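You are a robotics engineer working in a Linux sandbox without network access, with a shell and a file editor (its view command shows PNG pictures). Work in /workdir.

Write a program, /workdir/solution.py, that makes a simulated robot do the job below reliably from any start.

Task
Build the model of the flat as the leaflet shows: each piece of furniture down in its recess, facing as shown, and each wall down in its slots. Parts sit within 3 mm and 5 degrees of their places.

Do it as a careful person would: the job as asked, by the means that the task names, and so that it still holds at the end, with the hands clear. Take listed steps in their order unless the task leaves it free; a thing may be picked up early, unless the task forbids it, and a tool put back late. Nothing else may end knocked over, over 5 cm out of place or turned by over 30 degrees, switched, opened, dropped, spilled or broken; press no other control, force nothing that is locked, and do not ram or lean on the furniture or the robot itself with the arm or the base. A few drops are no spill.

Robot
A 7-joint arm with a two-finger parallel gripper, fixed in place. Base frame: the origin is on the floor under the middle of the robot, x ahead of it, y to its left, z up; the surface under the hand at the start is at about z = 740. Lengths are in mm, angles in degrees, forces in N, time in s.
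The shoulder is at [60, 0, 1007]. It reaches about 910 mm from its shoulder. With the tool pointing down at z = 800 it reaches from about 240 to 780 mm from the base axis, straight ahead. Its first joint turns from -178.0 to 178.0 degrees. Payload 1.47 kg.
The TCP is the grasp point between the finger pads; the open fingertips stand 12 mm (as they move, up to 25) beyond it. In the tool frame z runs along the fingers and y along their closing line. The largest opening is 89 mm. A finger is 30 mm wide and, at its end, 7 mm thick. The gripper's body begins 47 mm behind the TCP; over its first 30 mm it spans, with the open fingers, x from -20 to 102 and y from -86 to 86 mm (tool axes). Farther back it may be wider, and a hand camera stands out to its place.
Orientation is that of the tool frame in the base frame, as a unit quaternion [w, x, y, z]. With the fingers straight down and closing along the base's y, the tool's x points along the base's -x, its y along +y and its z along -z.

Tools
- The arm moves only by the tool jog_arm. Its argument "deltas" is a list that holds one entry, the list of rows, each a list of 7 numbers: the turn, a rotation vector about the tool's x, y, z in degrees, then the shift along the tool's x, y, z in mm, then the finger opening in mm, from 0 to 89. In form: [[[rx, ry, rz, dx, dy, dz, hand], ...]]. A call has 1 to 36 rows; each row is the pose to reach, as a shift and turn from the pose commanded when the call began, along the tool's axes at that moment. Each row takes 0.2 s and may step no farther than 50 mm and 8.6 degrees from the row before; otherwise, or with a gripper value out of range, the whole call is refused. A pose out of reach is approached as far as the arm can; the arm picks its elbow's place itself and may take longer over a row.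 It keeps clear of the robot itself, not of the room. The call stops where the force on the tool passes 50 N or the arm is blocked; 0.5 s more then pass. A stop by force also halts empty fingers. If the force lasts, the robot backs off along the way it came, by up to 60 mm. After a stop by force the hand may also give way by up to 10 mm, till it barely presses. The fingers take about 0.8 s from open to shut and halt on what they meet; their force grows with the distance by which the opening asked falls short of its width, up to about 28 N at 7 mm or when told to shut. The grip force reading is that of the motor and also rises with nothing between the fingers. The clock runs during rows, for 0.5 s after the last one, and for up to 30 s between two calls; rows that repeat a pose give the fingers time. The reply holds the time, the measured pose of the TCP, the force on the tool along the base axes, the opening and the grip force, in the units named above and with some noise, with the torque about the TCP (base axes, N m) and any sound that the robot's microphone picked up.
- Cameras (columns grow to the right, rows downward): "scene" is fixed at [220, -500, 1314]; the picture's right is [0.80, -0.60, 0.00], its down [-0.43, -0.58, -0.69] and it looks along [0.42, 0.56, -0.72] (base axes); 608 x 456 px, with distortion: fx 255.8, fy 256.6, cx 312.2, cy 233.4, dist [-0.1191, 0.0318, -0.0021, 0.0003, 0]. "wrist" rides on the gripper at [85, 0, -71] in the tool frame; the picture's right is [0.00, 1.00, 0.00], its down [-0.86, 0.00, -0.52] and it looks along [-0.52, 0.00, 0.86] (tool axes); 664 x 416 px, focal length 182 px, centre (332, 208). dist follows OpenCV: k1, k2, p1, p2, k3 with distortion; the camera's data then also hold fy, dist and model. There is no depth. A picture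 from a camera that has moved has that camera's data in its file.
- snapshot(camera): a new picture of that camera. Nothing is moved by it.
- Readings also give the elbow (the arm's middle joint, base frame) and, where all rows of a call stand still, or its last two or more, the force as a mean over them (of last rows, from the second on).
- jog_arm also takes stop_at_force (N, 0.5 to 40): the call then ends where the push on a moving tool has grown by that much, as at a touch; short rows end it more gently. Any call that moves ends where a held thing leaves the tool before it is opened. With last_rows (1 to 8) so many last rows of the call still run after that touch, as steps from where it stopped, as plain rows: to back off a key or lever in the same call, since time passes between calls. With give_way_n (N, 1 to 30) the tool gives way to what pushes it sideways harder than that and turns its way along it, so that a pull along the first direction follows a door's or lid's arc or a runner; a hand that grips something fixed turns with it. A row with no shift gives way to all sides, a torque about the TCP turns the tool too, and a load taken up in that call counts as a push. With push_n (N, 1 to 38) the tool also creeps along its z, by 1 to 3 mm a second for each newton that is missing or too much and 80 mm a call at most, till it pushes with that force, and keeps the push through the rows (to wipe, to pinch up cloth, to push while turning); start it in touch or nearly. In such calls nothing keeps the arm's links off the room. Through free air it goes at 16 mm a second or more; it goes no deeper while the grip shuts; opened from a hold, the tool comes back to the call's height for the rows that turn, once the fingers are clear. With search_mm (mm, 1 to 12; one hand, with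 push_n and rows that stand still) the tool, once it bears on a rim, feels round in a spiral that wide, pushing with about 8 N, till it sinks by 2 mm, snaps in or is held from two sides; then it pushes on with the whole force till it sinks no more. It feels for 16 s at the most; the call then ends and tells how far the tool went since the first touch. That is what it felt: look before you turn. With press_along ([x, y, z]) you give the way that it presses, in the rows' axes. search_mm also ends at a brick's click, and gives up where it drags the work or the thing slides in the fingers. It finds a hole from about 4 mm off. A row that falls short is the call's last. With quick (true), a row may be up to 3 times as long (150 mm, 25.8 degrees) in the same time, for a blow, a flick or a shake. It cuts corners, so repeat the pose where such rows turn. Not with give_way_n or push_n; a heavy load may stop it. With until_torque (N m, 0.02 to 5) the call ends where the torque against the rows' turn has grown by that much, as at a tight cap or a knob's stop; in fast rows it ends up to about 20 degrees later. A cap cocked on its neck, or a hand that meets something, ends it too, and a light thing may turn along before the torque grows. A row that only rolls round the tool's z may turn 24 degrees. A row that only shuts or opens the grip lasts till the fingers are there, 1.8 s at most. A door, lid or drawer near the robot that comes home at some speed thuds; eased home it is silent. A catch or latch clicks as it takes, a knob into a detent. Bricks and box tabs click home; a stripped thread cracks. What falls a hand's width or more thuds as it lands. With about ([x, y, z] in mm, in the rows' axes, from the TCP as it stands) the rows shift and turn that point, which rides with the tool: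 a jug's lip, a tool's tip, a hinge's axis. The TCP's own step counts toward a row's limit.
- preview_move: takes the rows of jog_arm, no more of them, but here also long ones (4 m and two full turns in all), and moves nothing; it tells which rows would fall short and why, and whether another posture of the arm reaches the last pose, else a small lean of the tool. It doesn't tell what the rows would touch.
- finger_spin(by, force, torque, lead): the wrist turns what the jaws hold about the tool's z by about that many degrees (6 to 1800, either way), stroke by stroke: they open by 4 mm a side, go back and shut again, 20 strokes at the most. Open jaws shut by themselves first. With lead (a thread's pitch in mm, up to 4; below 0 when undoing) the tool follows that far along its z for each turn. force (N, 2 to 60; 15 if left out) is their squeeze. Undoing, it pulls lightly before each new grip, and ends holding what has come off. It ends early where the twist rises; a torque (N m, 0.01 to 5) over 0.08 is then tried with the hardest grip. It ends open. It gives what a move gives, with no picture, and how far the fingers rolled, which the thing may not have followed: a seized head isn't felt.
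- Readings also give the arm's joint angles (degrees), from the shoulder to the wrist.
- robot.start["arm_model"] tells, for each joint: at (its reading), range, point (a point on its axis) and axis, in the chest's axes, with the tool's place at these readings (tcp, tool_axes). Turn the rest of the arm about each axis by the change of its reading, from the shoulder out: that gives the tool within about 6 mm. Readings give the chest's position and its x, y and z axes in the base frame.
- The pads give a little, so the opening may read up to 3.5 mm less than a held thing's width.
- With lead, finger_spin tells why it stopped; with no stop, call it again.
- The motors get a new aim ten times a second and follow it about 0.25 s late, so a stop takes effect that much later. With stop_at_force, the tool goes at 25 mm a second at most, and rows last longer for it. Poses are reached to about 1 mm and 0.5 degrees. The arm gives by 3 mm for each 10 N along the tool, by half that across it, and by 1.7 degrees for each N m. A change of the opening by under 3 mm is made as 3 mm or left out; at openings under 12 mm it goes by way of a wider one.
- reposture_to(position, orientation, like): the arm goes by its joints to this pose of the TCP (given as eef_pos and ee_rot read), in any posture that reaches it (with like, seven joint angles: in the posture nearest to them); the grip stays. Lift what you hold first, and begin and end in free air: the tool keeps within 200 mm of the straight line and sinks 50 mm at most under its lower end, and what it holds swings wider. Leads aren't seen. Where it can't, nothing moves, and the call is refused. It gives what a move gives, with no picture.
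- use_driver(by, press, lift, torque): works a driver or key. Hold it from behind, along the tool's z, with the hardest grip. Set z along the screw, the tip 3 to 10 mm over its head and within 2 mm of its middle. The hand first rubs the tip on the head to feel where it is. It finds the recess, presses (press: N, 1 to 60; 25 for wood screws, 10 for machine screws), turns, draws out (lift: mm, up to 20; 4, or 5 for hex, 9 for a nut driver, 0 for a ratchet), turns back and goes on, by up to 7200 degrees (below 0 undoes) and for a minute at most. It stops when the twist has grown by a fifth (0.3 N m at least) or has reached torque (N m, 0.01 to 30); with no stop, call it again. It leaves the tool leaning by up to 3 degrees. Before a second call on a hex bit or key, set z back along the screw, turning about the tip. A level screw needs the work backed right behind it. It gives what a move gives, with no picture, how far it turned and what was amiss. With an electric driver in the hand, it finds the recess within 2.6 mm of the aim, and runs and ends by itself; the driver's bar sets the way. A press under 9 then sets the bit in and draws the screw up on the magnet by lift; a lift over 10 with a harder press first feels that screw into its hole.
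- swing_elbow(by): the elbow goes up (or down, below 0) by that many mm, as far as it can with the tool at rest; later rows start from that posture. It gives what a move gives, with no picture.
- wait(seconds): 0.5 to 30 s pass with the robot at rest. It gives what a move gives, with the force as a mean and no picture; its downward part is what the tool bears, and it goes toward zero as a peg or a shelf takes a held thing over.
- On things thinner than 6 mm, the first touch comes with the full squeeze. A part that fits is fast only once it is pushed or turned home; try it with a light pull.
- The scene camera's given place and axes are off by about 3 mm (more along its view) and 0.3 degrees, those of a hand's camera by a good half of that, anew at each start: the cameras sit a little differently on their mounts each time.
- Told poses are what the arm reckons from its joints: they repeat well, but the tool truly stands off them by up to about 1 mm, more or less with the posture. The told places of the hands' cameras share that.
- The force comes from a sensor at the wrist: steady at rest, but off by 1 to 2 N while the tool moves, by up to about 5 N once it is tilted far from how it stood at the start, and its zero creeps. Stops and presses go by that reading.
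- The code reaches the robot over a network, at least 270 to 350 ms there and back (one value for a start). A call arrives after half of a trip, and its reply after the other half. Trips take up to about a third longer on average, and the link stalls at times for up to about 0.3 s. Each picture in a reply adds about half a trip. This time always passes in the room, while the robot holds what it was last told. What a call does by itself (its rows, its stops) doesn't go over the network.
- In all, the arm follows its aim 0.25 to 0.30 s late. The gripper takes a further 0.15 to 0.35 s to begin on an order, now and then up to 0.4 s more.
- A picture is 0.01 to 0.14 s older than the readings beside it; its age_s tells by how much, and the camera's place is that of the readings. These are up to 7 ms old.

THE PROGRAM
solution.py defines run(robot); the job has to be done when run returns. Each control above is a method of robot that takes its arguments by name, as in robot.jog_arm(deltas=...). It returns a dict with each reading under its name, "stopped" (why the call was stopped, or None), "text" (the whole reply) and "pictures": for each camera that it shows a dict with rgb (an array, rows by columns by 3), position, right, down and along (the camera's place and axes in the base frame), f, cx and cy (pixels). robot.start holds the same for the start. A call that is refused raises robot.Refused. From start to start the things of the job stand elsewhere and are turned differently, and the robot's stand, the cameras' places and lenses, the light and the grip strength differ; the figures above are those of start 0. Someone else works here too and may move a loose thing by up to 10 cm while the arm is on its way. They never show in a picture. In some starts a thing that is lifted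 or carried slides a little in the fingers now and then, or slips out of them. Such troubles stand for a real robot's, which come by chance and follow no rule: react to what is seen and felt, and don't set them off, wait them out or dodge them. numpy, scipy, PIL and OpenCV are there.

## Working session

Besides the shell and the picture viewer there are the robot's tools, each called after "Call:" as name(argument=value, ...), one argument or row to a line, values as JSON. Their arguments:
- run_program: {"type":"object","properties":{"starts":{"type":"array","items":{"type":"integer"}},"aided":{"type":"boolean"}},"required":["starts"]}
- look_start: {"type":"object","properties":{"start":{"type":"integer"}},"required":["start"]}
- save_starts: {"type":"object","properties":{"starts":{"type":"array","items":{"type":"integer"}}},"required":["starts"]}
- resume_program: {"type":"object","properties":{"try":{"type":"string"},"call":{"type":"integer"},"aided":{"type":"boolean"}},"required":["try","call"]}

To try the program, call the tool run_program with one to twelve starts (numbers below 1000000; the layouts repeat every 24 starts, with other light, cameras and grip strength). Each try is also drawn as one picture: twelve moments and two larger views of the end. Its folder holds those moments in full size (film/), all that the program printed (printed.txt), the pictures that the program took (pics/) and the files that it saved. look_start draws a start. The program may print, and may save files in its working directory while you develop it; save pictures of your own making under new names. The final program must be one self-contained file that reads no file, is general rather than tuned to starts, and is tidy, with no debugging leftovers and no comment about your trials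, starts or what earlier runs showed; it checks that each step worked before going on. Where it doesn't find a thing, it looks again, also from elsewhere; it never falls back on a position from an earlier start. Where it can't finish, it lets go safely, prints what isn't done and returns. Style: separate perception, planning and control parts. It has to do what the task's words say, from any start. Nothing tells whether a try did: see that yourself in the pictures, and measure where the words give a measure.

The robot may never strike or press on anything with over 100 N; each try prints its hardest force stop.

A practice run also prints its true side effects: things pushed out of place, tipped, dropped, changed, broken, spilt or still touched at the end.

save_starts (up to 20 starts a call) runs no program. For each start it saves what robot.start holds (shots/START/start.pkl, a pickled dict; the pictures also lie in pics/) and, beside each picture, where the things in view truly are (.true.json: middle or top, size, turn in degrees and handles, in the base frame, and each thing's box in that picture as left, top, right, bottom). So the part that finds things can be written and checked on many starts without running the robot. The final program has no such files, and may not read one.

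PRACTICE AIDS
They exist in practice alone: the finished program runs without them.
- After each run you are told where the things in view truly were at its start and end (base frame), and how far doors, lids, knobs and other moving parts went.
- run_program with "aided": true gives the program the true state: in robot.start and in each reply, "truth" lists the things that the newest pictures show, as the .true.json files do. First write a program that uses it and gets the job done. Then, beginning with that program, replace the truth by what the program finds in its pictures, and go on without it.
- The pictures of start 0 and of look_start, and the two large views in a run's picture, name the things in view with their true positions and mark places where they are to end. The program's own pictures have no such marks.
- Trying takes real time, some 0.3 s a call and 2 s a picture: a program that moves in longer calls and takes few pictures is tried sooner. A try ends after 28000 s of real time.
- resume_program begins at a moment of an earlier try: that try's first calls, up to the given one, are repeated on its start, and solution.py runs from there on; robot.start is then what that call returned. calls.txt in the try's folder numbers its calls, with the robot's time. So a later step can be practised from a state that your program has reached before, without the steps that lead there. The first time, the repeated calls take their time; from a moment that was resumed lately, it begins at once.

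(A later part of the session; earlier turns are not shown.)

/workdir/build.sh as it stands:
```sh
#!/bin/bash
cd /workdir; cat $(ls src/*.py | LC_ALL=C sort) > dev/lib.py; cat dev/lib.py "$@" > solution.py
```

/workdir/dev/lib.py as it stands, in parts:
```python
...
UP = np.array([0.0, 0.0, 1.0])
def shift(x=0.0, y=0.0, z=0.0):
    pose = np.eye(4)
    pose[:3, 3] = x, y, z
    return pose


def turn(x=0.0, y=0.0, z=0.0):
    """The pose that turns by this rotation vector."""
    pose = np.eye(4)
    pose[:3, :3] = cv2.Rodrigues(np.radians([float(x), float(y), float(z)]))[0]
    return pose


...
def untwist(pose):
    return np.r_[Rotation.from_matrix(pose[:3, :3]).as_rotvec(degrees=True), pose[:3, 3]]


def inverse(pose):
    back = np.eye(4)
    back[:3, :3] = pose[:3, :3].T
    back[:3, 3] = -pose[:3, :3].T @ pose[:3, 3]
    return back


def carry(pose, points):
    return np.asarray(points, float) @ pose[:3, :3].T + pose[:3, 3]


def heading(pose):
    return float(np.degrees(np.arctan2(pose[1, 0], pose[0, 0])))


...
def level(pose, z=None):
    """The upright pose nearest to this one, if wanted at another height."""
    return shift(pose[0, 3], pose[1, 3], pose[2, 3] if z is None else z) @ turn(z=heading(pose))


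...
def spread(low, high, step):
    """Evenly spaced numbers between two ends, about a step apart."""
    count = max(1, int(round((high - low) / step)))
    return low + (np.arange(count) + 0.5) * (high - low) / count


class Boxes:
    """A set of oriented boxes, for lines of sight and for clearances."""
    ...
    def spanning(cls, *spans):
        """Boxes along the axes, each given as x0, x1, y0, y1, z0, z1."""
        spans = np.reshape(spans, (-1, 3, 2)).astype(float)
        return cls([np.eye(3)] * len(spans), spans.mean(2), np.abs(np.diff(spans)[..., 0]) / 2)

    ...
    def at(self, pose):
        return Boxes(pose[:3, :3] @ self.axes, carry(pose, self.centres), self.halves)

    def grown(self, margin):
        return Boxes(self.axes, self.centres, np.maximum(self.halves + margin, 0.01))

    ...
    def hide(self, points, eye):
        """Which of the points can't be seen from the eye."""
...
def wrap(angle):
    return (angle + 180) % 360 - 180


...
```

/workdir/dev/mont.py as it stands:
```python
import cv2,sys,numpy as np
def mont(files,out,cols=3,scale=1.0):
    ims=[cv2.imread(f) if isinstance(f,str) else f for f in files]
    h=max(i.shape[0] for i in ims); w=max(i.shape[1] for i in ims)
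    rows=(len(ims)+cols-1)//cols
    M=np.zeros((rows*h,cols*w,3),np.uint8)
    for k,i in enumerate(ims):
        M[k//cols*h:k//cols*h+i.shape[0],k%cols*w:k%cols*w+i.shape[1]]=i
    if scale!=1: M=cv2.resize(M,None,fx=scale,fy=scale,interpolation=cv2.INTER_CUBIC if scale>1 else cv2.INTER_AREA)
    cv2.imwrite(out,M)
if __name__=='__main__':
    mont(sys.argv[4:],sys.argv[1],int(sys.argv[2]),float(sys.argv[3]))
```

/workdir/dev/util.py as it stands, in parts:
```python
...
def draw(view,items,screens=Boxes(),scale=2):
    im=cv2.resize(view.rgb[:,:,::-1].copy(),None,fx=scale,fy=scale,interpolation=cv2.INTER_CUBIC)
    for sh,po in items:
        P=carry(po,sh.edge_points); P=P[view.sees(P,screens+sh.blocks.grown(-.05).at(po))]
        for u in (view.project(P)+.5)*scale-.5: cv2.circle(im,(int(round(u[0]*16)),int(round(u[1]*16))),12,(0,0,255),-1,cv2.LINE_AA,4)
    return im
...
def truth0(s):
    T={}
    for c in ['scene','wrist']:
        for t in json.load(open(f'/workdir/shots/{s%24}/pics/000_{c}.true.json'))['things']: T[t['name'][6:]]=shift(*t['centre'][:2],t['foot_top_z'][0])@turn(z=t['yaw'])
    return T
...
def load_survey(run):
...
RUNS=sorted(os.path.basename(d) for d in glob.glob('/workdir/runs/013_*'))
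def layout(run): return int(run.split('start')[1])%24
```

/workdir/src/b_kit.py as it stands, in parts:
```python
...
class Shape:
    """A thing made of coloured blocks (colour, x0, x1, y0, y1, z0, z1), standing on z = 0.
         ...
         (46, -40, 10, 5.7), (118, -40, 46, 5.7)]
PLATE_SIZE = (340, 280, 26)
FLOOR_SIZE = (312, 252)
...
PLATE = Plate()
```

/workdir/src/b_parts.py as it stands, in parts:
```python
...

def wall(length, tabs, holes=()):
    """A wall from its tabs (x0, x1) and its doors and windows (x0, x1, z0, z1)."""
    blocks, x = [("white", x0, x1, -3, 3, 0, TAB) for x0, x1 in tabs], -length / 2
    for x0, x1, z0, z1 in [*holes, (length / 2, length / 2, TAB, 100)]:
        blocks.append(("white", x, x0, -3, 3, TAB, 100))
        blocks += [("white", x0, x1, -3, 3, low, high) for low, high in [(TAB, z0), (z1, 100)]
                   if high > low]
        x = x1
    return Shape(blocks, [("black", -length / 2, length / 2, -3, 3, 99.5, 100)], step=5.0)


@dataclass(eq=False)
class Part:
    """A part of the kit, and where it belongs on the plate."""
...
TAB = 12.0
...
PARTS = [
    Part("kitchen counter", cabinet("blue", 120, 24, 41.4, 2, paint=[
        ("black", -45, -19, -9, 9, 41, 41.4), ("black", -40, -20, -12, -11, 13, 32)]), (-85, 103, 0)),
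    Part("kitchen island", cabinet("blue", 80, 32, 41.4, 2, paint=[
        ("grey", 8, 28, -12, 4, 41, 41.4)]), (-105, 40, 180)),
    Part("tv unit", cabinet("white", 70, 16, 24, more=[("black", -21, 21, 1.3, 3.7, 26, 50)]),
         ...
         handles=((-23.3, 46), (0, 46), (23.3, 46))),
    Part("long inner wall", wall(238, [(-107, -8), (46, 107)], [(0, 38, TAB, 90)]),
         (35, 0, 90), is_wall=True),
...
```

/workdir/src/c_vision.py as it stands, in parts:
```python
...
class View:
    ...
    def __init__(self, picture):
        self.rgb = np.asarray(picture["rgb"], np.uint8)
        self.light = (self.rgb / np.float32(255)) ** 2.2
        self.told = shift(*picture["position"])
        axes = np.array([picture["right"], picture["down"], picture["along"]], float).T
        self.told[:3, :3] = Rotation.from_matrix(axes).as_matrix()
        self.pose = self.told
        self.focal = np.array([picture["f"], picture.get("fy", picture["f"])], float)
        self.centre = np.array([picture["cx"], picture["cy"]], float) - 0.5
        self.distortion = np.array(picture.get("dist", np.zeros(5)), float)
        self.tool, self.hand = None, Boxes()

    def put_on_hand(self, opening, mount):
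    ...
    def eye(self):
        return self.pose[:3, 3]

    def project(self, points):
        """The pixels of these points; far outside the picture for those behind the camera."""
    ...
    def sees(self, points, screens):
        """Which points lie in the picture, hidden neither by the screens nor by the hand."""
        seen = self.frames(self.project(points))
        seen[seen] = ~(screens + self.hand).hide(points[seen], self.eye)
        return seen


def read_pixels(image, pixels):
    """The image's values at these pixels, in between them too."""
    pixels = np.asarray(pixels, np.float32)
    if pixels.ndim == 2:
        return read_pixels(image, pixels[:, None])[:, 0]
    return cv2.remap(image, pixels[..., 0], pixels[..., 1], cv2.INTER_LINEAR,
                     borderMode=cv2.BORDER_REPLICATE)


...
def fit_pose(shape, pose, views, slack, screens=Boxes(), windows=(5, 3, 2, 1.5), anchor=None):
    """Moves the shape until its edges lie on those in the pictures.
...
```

View /workdir/dev/m1.png

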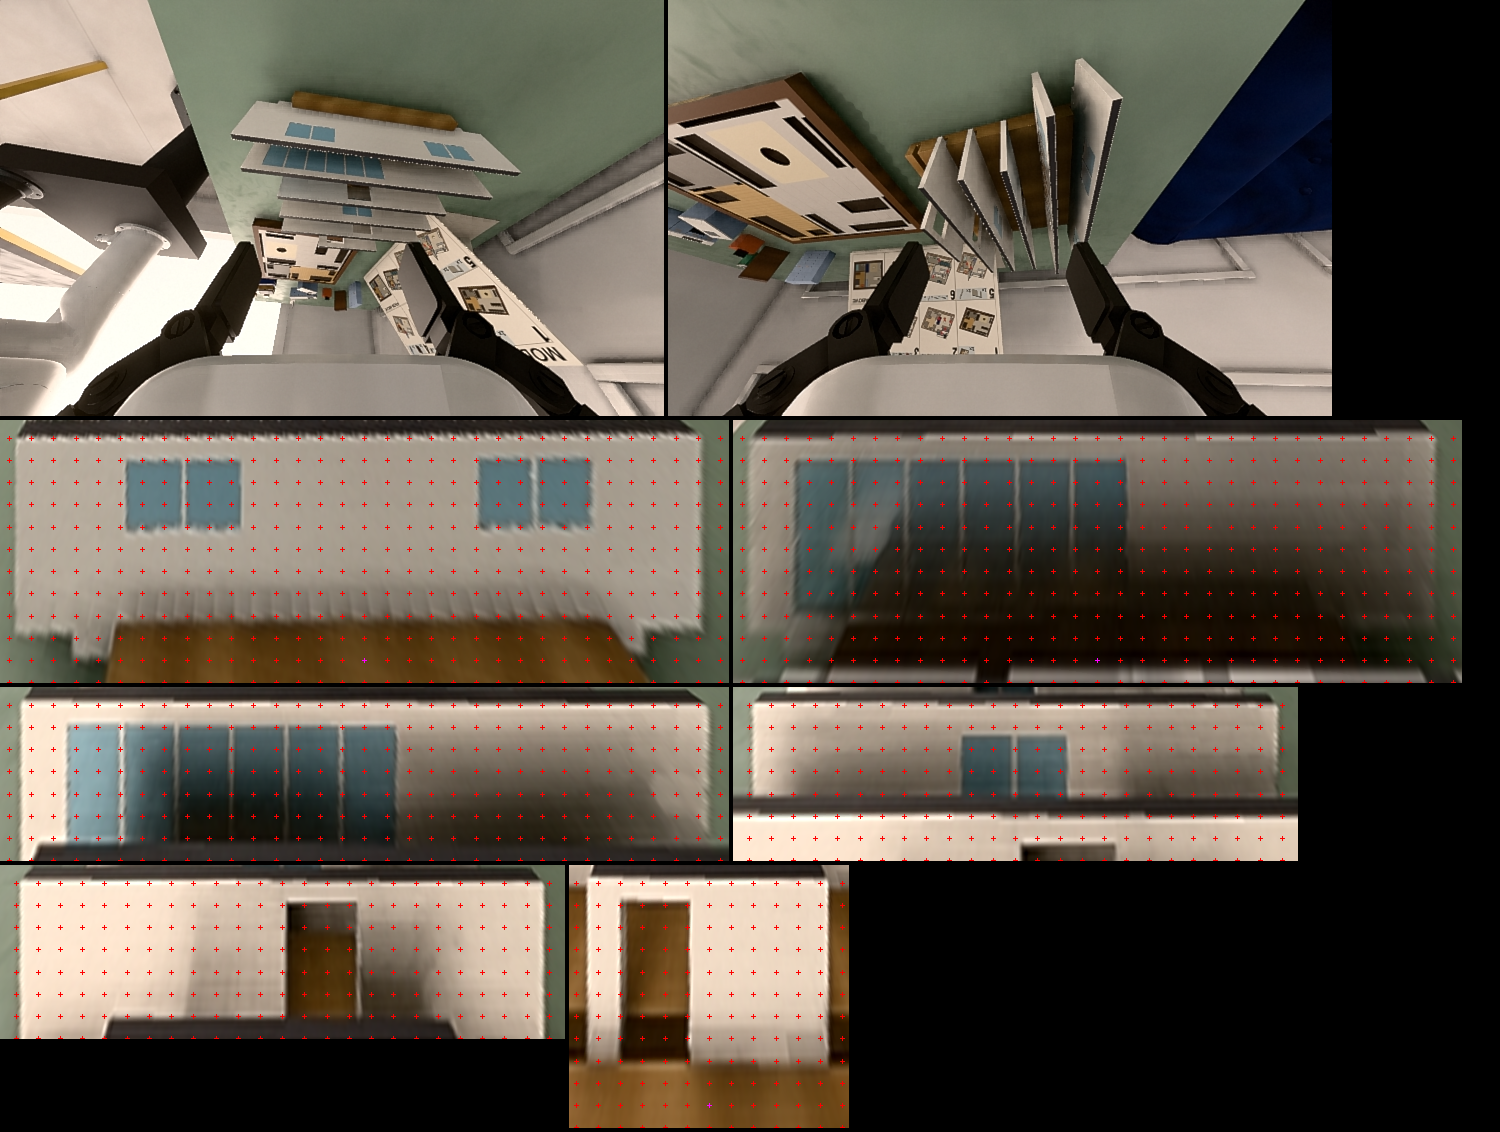

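```bash
cd /workdir && python3 - <<'EOF'
s=open('src/b_parts.py').read()
a=s.index("def wall(");b=s.index("@dataclass(eq=False)")
s=s[:a]+'''def wall(length, tabs, door=None, windows=()):
    """A wall from its tabs (x0, x1), its door (x0, x1) and its windows (x0, x1, z0, z1)."""
    end = length / 2
    spans = [(-end, end, TAB, 100)] if door is None else [
        (-end, door[0], TAB, 100), (*door, 91, 100), (door[1], end, TAB, 100)]
    spans += [(*tab, 0, TAB) for tab in tabs]
    paint = [("pane", x0, x1, -3, 3, z0, z1) for x0, x1, z0, z1 in windows]
    return Shape([("white", x0, x1, -3, 3, z0, z1) for x0, x1, z0, z1 in spans],
                 paint + [("slate", -end, end, -3, 3, 99.5, 100)], step=4.0)


'''+s[b:]
a=s.index('    Part("long inner wall"')
s=s[:a]+'''    Part("long inner wall", wall(238, [(-107, -8), (46, 107)], door=(2, 36)), (35, 0, 90), is_wall=True),
    Part("short inner wall", wall(110, [(-53, -43), (1, 47)], door=(-39, -7)), (94, -40, 0), is_wall=True),
    Part("side wall", wall(238, [(-100, 100)], windows=[(-24, 24, 58, 86)]), (153, 0, 90), (0, 180),
         is_wall=True),
    Part("entrance wall", wall(238, [(-107, -36), (24, 107)], door=(-28, 16)), (-153, 0, 90), is_wall=True),
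    Part("balcony wall", wall(312, [(-140, -5), (30, 120)], windows=[(-136, 15, 22, 90)]), (0, -123, 0),
         is_wall=True),
    Part("back wall", wall(312, [(-130, 130)], windows=[(-106, -54, 58, 90), (54, 106, 58, 90)]),
         (0, 123, 0), (0, 180), is_wall=True),
]
FURNITURE = [part for part in PARTS if not part.is_wall]
WALLS = [part for part in PARTS if part.is_wall]
RACK_LIFT = 8.0
RACK = Boxes.spanning((-105, 105, -128, 128, 0, 32))
LEAFLET = Shape([("white", -210, 210, 0, 4, 0, 300)], step=12.0)
LEAFLET_LEAN = turn(x=-30)
LEAFLET_BULK = (Boxes.spanning((-212, 212, -2, 30, 0, 305)).at(LEAFLET_LEAN)
                + Boxes.spanning((-212, 212, 75, 170, 0, 130)))
'''
open('src/b_parts.py','w').write(s)
s=open('src/b_kit.py').read()
s=s.replace("PLATE_SIZE = (340, 280, 26)","PLATE_SIZE = (340, 280, 26.5)")
open('src/b_kit.py','w').write(s)
s=open('src/c_vision.py').read()
s=s.replace('''        self.tool, self.hand = None, Boxes()
''','''        self.tool, self.hand, self.tones = None, Boxes(), None
''')
open('src/c_vision.py','w').write(s)
EOF
cat > src/d_finding.py <<'EOF'


# ======================================================================================
# Perception: finding things by their colours
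# ======================================================================================

# A tone is log(red / green), log(blue / green) and log(brightness), counted from the table's.
PALETTE = {
    "table": ((0.0, 0.0, 0.0), (0.08, 0.08, 0.8)),
    "white": ((0.4, 0.23, 1.6), (0.1, 0.1, 0.45)),
    "grey": ((0.44, 0.38, -0.1), (0.1, 0.12, 0.5)),
    "slate": ((0.42, 0.32, -0.9), (0.15, 0.15, 0.7)),
    "black": ((0.42, 0.28, -2.2), (0.2, 0.2, 0.9)),
    "blue": ((0.05, 0.6, 0.9), (0.13, 0.11, 0.5)),
    "pane": ((-0.2, 0.55, 0.5), (0.17, 0.15, 0.6)),
    "teal": ((-0.45, 0.3, 0.0), (0.3, 0.13, 0.9)),
    "navy": ((-0.2, 1.6, -1.5), (0.3, 0.4, 0.7)),
    "green": ((-1.0, -0.3, -1.2), (0.4, 0.17, 0.7)),
    "yellow": ((0.42, -1.3, -0.5), (0.15, 0.6, 0.7)),
    "oak": ((0.85, -0.7, 0.0), (0.15, 0.4, 0.8)),
    "brown": ((1.17, -0.53, -1.1), (0.18, 0.28, 0.6)),
    "orange": ((1.9, -1.05, -0.6), (0.25, 0.3, 0.6)),
}
CELL = 3.0


def tones_of(light):
    logs = np.log(light + 0.004)
    return np.stack([logs[..., 0] - logs[..., 1], logs[..., 2] - logs[..., 1], logs.mean(-1)], -1)


def table_tone(view, plate):
    """The table's tone, taken from all round the plate."""
    x, y = np.meshgrid(spread(-230, 230, 6), spread(-200, 200, 6))
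    around = (np.abs(x) > PLATE_SIZE[0] / 2 + 10) | (np.abs(y) > PLATE_SIZE[1] / 2 + 10)
    points = carry(plate, np.c_[x[around], y[around], np.full(around.sum(), -PLATE_SIZE[2])])
    points = points[view.sees(points, PLATE.hull.at(plate))]
    return np.median(tones_of(read_pixels(view.light, view.project(points))), axis=0)


def balance(view, reference):
    """Gives the view its tones. Returns the table's tone in it, or the old one without table."""
    tones = tones_of(view.light)
    table = tones[::3, ::3][np.abs(tones[::3, ::3, :2] - reference[:2]).max(2) < 0.12]
    own = np.median(table, axis=0) if len(table) > 600 else reference
    view.tones = tones - own.astype(np.float32)
    return np.r_[reference[:2], own[2]]


def likeness(tones, colour, shaded=False):
    """How well these tones go with the colour, from 0 to 1. Shade dims by much or little."""
    mean, width = np.array(PALETTE[colour], np.float32)
    if shaded:
        mean[2], width[2] = mean[2] - 1.2, 1.3
    return 1 / (1 + (((tones - mean) / width) ** 2).sum(-1) ** 2 / 50)


def colour_match(shape, pose, views, screens):
    """How well the shape's faces have their colours, and how many pixels tell."""
    points = carry(pose, shape.face_points)
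    normals = shape.face_normals @ pose[:3, :3].T
    screens = screens + shape.blocks.grown(-0.05).at(pose)
    total = pixels = 0.0
    for view in views:
        rays = view.eye - points
        area = (rays * normals).sum(1) / np.linalg.norm(rays, axis=1) ** 3 * (3 * view.focal[0]) ** 2
        seen = area > 0
        seen[seen] = view.sees(points[seen], screens)
        if not seen.any():
            continue
        tones, area = read_pixels(view.tones, view.project(points[seen])), area[seen]
        colours, shaded = shape.face_colours[seen], normals[seen, 2] < 0.5
        for colour, side in set(zip(colours, shaded)):
            these = (colours == colour) & (shaded == side)
            total += likeness(tones[these], colour, side) @ area[these]
        pixels += area.sum()
    return total / max(pixels, 1e-6), pixels


class Ground:
    """What several views show on level planes over a piece of the table."""

    def __init__(self, views, frame, area, screens):
        self.views, self.frame, self.screens, self.planes = views, frame, screens, {}
        self.xs, self.ys = np.arange(*area[:2], CELL), np.arange(*area[2:], CELL)

    def _plane(self, height):
        if height not in self.planes:
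            x, y = np.meshgrid(self.xs, self.ys)
            points = carry(self.frame, np.stack([x, y, np.full_like(x, height)], -1))
            coarse = cv2.resize(points, None, fx=0.25, fy=0.25, interpolation=cv2.INTER_AREA)
            self.planes = {height: []}
            for view in self.views:
                rays = view.eye - coarse
                weight = rays[..., 2] ** 2 / np.linalg.norm(rays / 100, axis=2) ** 5 / 1e4
                weight *= view.sees(coarse.reshape(-1, 3), self.screens).reshape(weight.shape)
                weight = cv2.erode(cv2.resize(weight.astype(np.float32), x.shape[::-1]), np.ones((3, 3)))
                self.planes[height].append((read_pixels(view.tones, view.project(points)), weight))
        return self.planes[height]

    def map(self, colour, height):
        """How much of this colour the views see at each place of a plane."""
        plane = self._plane(height)
        total = sum(likeness(tones, colour) * weight for tones, weight in plane)
        return total / (sum(weight for _, weight in plane) + 1e-3)

    def pose(self, row, column, height, yaw):
        return self.frame @ shift(self.xs[column], self.ys[row], height) @ turn(z=yaw)


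def top_layers(shape, rest):
    """The resting shape from above: for each height and colour a mask, at 1 mm a pixel.

    The rim round the chief layer counts against it.
    """
    points = carry(rest, shape.face_points)
    bare = (shape.face_normals @ rest[2, :3] > 0.5)
    bare[bare] = ~shape.blocks.grown(-0.05).at(rest).hide(points[bare], 1e5 * UP)
    points, colours = points[bare], shape.face_colours[bare]
    half = int(CELL * np.ceil((np.hypot(*points[:, :2].T).max() + 10) / CELL))
    layers, heights = {}, np.round(points[:, 2] / 4) * 4
    for height, colour in sorted(set(zip(heights, colours))):
        mask = np.zeros((2 * half + 1,) * 2, np.float32)
        x, y = np.round(points[(heights == height) & (colours == colour), :2] + half).astype(int).T
        mask[y, x] = 1
        layers[height, colour] = cv2.dilate(mask, np.ones((3, 3)))
    whole = sum(layers.values())
    inner, outer = (cv2.dilate(whole, cv2.getStructuringElement(cv2.MORPH_ELLIPSE, (size, size))) > 0
                    for size in (5, 15))
    chief = max(layers, key=lambda key: layers[key].sum())
    layers = {key: mask / whole.sum() for key, mask in layers.items()}
    layers[chief] -= 0.6 * (outer & ~inner) / np.float32((outer & ~inner).sum())
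    return layers, half


def search(shape, rest, ground, floor, count):
    """The likeliest poses of a shape that rests in this way at the floor's height."""
    layers, half = top_layers(shape, rest)
    maps = {key: ground.map(key[1], floor + key[0]) for key in layers}
    size, yaws = int(2 * half / CELL) + 1, spread(0, 360, min(15, 300 / half))
    best = np.full((len(ground.ys), len(ground.xs)), -1.0, np.float32)
    best_yaw = np.zeros_like(best)
    for yaw in yaws:
        warp = cv2.getRotationMatrix2D((half, half), -yaw, 1 / CELL)
        warp[:, 2] += half / CELL - half
        match = sum(cv2.filter2D(maps[key], -1, CELL ** 2 * cv2.warpAffine(
            cv2.blur(mask, (3, 3)), warp, (size, size)), borderType=cv2.BORDER_CONSTANT)
            for key, mask in layers.items())
        best_yaw[match > best] = yaw
        best = np.maximum(best, match)
    poses = []
    for _ in range(count):
        row, column = np.unravel_index(best.argmax(), best.shape)
        if best[row, column] < 0.12:
            break
        poses.append(ground.pose(row, column, floor, best_yaw[row, column]) @ rest)
        x, y = np.meshgrid(ground.xs - ground.xs[column], ground.ys - ground.ys[row])
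        x, y = np.moveaxis(np.stack([x, y], -1) @ (turn(z=best_yaw[row, column]) @ rest)[:2, :3], -1, 0)[:2]
        best[(np.abs(x) < shape.size[0] / 2 + 10) & (np.abs(y) < shape.size[1] / 2 + 10)] = -1
    return poses


@dataclass
class Sighting:
    """Where a part seems to be, how well its edges and colours agree, and how much shows."""
    pose: np.ndarray
    edges: float
    colours: float
    pixels: float

    @property
    def score(self):
        return (self.edges + self.colours) / 2


def examine(shape, pose, views, screens, windows=(4, 3, 2, 1.5)):
    """Fits a resting shape near this pose, and tells how well it goes with the pictures."""
    upright = np.abs(pose[2, :3])
    fit = fit_pose(shape, pose, views, np.r_[0.01 + 5 * upright, 5 - 4.7 * upright], screens, windows)
    return Sighting(fit.pose, fit.share, *colour_match(shape, fit.pose, views, screens))


def find_leaflet(views, plate):
    """The pose of the leaflet's foot, from where its paper ends and the table begins."""
    x, z = spread(-205, 205, 16), spread(5, 130, 16)
    foot, sides = np.c_[x, 0 * x, 0 * x], np.r_[np.c_[0 * z + 210, 0 * z, z], np.c_[0 * z - 210, 0 * z, z]]
    outward = np.sign(sides) * [7, 0, 0]
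    paper = carry(LEAFLET_LEAN, np.r_[foot + 7 * UP, sides - outward])
    table = np.r_[foot - [0, 7, 0], carry(LEAFLET_LEAN, sides + outward)]
    points, signs = np.r_[paper, table], np.repeat([-1, 1], len(paper))
    places = np.array(list(itertools.product(np.arange(-300, 301, 8), np.arange(150, 400, 6), [-PLATE_SIZE[2]])))
    greens = [likeness(view.tones, "table") * view.free() for view in views]
    best = (-np.inf, None)
    for yaw in np.arange(-30, 31, 2):
        trial = carry(plate, places[:, None] + carry(turn(z=yaw), points))
        match = sum(read_pixels(np.pad(green, 1), view.project(trial) + 1) @ signs
                    for view, green in zip(views, greens))
        if match.max() > best[0]:
            best = (match.max(), plate @ shift(*places[match.argmax()]) @ turn(z=yaw))
    return best[1]
EOF
python3 - <<'EOF'
s=open('/workdir/src/c_vision.py').read()
s=s.replace('''

def read_pixels(''','''
    def free(self):
        """1 for the pixels that the hand leaves free, else 0."""
        height, width = self.rgb.shape[:2]
        pixels = np.stack(np.meshgrid(spread(0, width, 8), spread(0, height, 8)), -1)
        rays = np.concatenate([(pixels - self.centre) / self.focal, np.ones_like(pixels[..., :1])], -1)
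        hidden = self.hand.hide(carry(self.pose, 500 * rays.reshape(-1, 3)), self.eye)
        return cv2.resize(np.float32(~hidden).reshape(rays.shape[:2]), (width, height))


def read_pixels(''')
open('/workdir/src/c_vision.py','w').write(s)
EOF
cat > dev/t8.py <<'EOF'
from util import *
ims=[]
for run in RUNS:
    V,sc,P=load_survey(run); T=truth0(layout(run)); t0=time.time()
    P=level(P,766.5)
    ref=table_tone(V[3],P)
    for v in V: ref=balance(v,ref)
    L=find_leaflet(V[3:6],P); t1=time.time()
    f=fit_pose(LEAFLET,L@LEAFLET_LEAN,V[3:8],[.01,2,2,10,10,3],windows=(6,4,2))
    print(run,untwist(inverse(P)@L)[2:],untwist(inverse(L@LEAFLET_LEAN)@f.pose),round(f.share,2),round(t1-t0,1))
    ims.append(draw(V[5],[(LEAFLET,L@LEAFLET_LEAN)],scale=1)); ims.append(draw(V[7],[(LEAFLET,L@LEAFLET_LEAN)],scale=1))
    scr=LEAFLET_BULK.at(L)+PLATE.hull.at(P)
    G=Ground(V[3:],P,(-250,640,-230,480),scr)
    out=[]
    for p in FURNITURE:
        t0=time.time(); c=search(p.shape,np.eye(4),G,-26.5,3); t1=time.time()
        S=[examine(p.shape,q,V[3:],scr) for q in c]
        good=[np.linalg.norm((s.pose-T[p.name])[:2,3])<4 for s in S]
        k=good.index(True) if any(good) else None
        bad=max([s.score for s,g in zip(S,good) if not g],default=0)
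        out.append(f"{p.name[-7:]}:"+(f"{k} {S[k].edges:.2f}/{S[k].colours:.2f} {wrap(heading(S[k].pose)-heading(T[p.name])):.0f}" if k is not None else 'MISS')+f" b{bad:.2f}")
    print('   ',' | '.join(out),round(t1-t0,1),round(time.time()-t1,1))
mont(ims[:6],'dev/m1.png',2)
EOF
./build.sh; python3 dev/t8.py
```

```text
013_start25 [ -2.  -44.  246.  -26.5] [ 0.    0.51 -0.78 -1.85  1.9   4.8 ] 0.84 1.5
    counter:0 0.79/0.89 -0 b0.28 |  island:0 0.85/0.84 0 b0.58 | tv unit:MISS b0.54 | e table:0 0.86/0.92 -130 b0.38 | sofa:0 0.56/0.82 -180 b0.35 | desk:0 0.87/0.68 0 b0.21 | shstand:0 0.78/0.89 -180 b0.40 | bathtub:0 0.79/0.87 0 b0.31 | bed:0 0.75/0.89 -1 b0.24 | ardrobe:0 0.77/0.73 180 b0.25 | larder:0 0.80/0.91 179 b0.37 0.3 0.2
013_start26 [ 12.  -92.  222.  -26.5] [ 0.    0.34 -0.42  0.77  0.17  4.85] 0.91 1.5
    counter:0 0.86/0.77 0 b0.40 |  island:0 0.88/0.83 -0 b0.58 | tv unit:MISS b0.51 | e table:0 0.83/0.89 -5 b0.42 | sofa:0 0.74/0.87 0 b0.36 | desk:0 0.84/0.57 0 b0.23 | shstand:0 0.84/0.88 -0 b0.40 | bathtub:1 0.71/0.65 -180 b0.27 | bed:0 0.74/0.82 -0 b0.21 | ardrobe:0 0.83/0.67 -0 b0.40 | larder:0 0.84/0.71 -180 b0.32 0.3 0.2
013_start31 [  4.   12.  228.  -26.5] [ 0.    0.17 -0.13 -0.86  2.87  5.77] 0.98 1.5
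    counter:0 0.77/0.83 0 b0.38 |  island:MISS b0.57 | tv unit:MISS b0.43 | e table:0 0.68/0.89 31 b0.37 | sofa:0 0.83/0.89 -1 b0.34 | desk:0 0.68/0.66 -0 b0.22 | shstand:0 0.80/0.85 0 b0.37 | bathtub:1 0.73/0.69 1 b0.37 | bed:0 0.69/0.92 0 b0.25 | ardrobe:0 0.67/0.83 -1 b0.30 | larder:0 0.75/0.96 0 b0.31 0.3 0.2
013_start35 [  8.  -84.  210.  -26.5] [ 0.    0.09 -0.18 -1.94  2.96  5.56] 0.91 1.5
    counter:0 0.84/0.77 0 b0.42 |  island:0 0.90/0.92 0 b0.55 | tv unit:MISS b0.49 | e table:0 0.85/0.91 -113 b0.41 | sofa:0 0.73/0.86 -0 b0.29 | desk:0 0.74/0.78 0 b0.24 | shstand:0 0.73/0.68 -180 b0.45 | bathtub:0 0.75/0.73 180 b0.28 | bed:0 0.66/0.87 -1 b0.23 | ardrobe:0 0.82/0.70 179 b0.17 | larder:0 0.87/0.86 0 b0.35 0.3 0.2
013_start41 [  0.  -60.  228.  -26.5] [ 0.   -0.04 -0.14  4.18  3.82  6.04] 0.9 1.5
    counter:0 0.88/0.92 0 b0.44 |  island:0 0.84/0.87 0 b0.57 | tv unit:MISS b0.44 | e table:0 0.86/0.92 142 b0.37 | sofa:0 0.74/0.90 0 b0.28 | desk:0 0.78/0.58 0 b0.22 | shstand:0 0.76/0.87 -180 b0.37 | bathtub:0 0.78/0.78 0 b0.31 | bed:0 0.69/0.87 -0 b0.22 | ardrobe:0 0.79/0.70 179 b0.35 | larder:0 0.78/0.95 -0 b0.35 0.3 0.2
013_start44 [  0.   68.  198.  -26.5] [ 0.    0.19 -0.38  3.63  2.86  5.64] 1.0 1.5
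    counter:0 0.93/0.84 -0 b0.49 |  island:0 0.94/0.92 0 b0.62 | tv unit:MISS b0.51 | e table:0 0.92/0.84 179 b0.47 | sofa:0 0.73/0.85 -0 b0.39 | desk:0 0.83/0.78 0 b0.26 | shstand:0 0.72/0.76 -180 b0.35 | bathtub:MISS b0.49 | bed:0 0.73/0.81 0 b0.25 | ardrobe:0 0.72/0.86 180 b0.41 | larder:0 0.91/0.89 -0 b0.46 0.3 0.2
013_start45 [  2.   -4.  264.  -26.5] [ 0.   -0.13 -0.01  2.18  1.27  5.1 ] 0.96 1.6
    counter:0 0.89/0.95 0 b0.37 |  island:0 0.85/0.88 -0 b0.54 | tv unit:0 0.62/0.78 0 b0.41 | e table:0 0.89/0.91 43 b0.35 | sofa:0 0.75/0.82 0 b0.35 | desk:0 0.83/0.71 0 b0.27 | shstand:0 0.84/0.86 180 b0.41 | bathtub:0 0.80/0.86 -180 b0.31 | bed:0 0.79/0.90 -0 b0.50 | ardrobe:0 0.75/0.79 180 b0.34 | larder:0 0.88/0.93 0 b0.35 0.3 0.2
013_start46 [  2.    4.  246.  -26.5] [-0.   -0.56  1.26  0.14  2.31  5.11] 0.95 1.5
    counter:0 0.83/0.92 -0 b0.34 |  island:0 0.90/0.91 1 b0.64 | tv unit:MISS b0.43 | e table:0 0.73/0.88 -27 b0.39 | sofa:0 0.78/0.89 0 b0.31 | desk:0 0.74/0.78 -1 b0.28 | shstand:0 0.80/0.90 1 b0.44 | bathtub:MISS b0.32 | bed:0 0.71/0.89 0 b0.24 | ardrobe:0 0.85/0.84 -180 b0.43 | larder:0 0.81/0.90 0 b0.40 0.3 0.2
```

```bash
cd /workdir && python3 - <<'EOF'
s=open('src/b_parts.py').read()
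s=s.replace('LEAFLET = Shape([("white", -210, 210, 0, 4, 0, 300)], step=12.0)','LEAFLET = Shape([("white", -210, 210, 2, 6, 5, 305)], step=12.0)')
s=s.replace("Boxes.spanning((-212, 212, -2, 30, 0, 305))","Boxes.spanning((-212, 212, -2, 30, -4, 310))")
open('src/b_parts.py','w').write(s)
EOF
cat > dev/t9.py <<'EOF'
from util import *
ims=[]
for run in RUNS[::2]:
    V,sc,P=load_survey(run); P=level(P,766.5)
    ref=table_tone(V[3],P)
    for v in V: ref=balance(v,ref)
    L=find_leaflet(V[3:6],P)
    ims.append(draw(V[6],[(LEAFLET,L@LEAFLET_LEAN)],scale=1)); ims.append(draw(V[8],[(LEAFLET,L@LEAFLET_LEAN)],scale=1))
mont(ims[:6],'dev/m1.png',2)
EOF
./build.sh; python3 dev/t9.py
```

```text
(no output)
```

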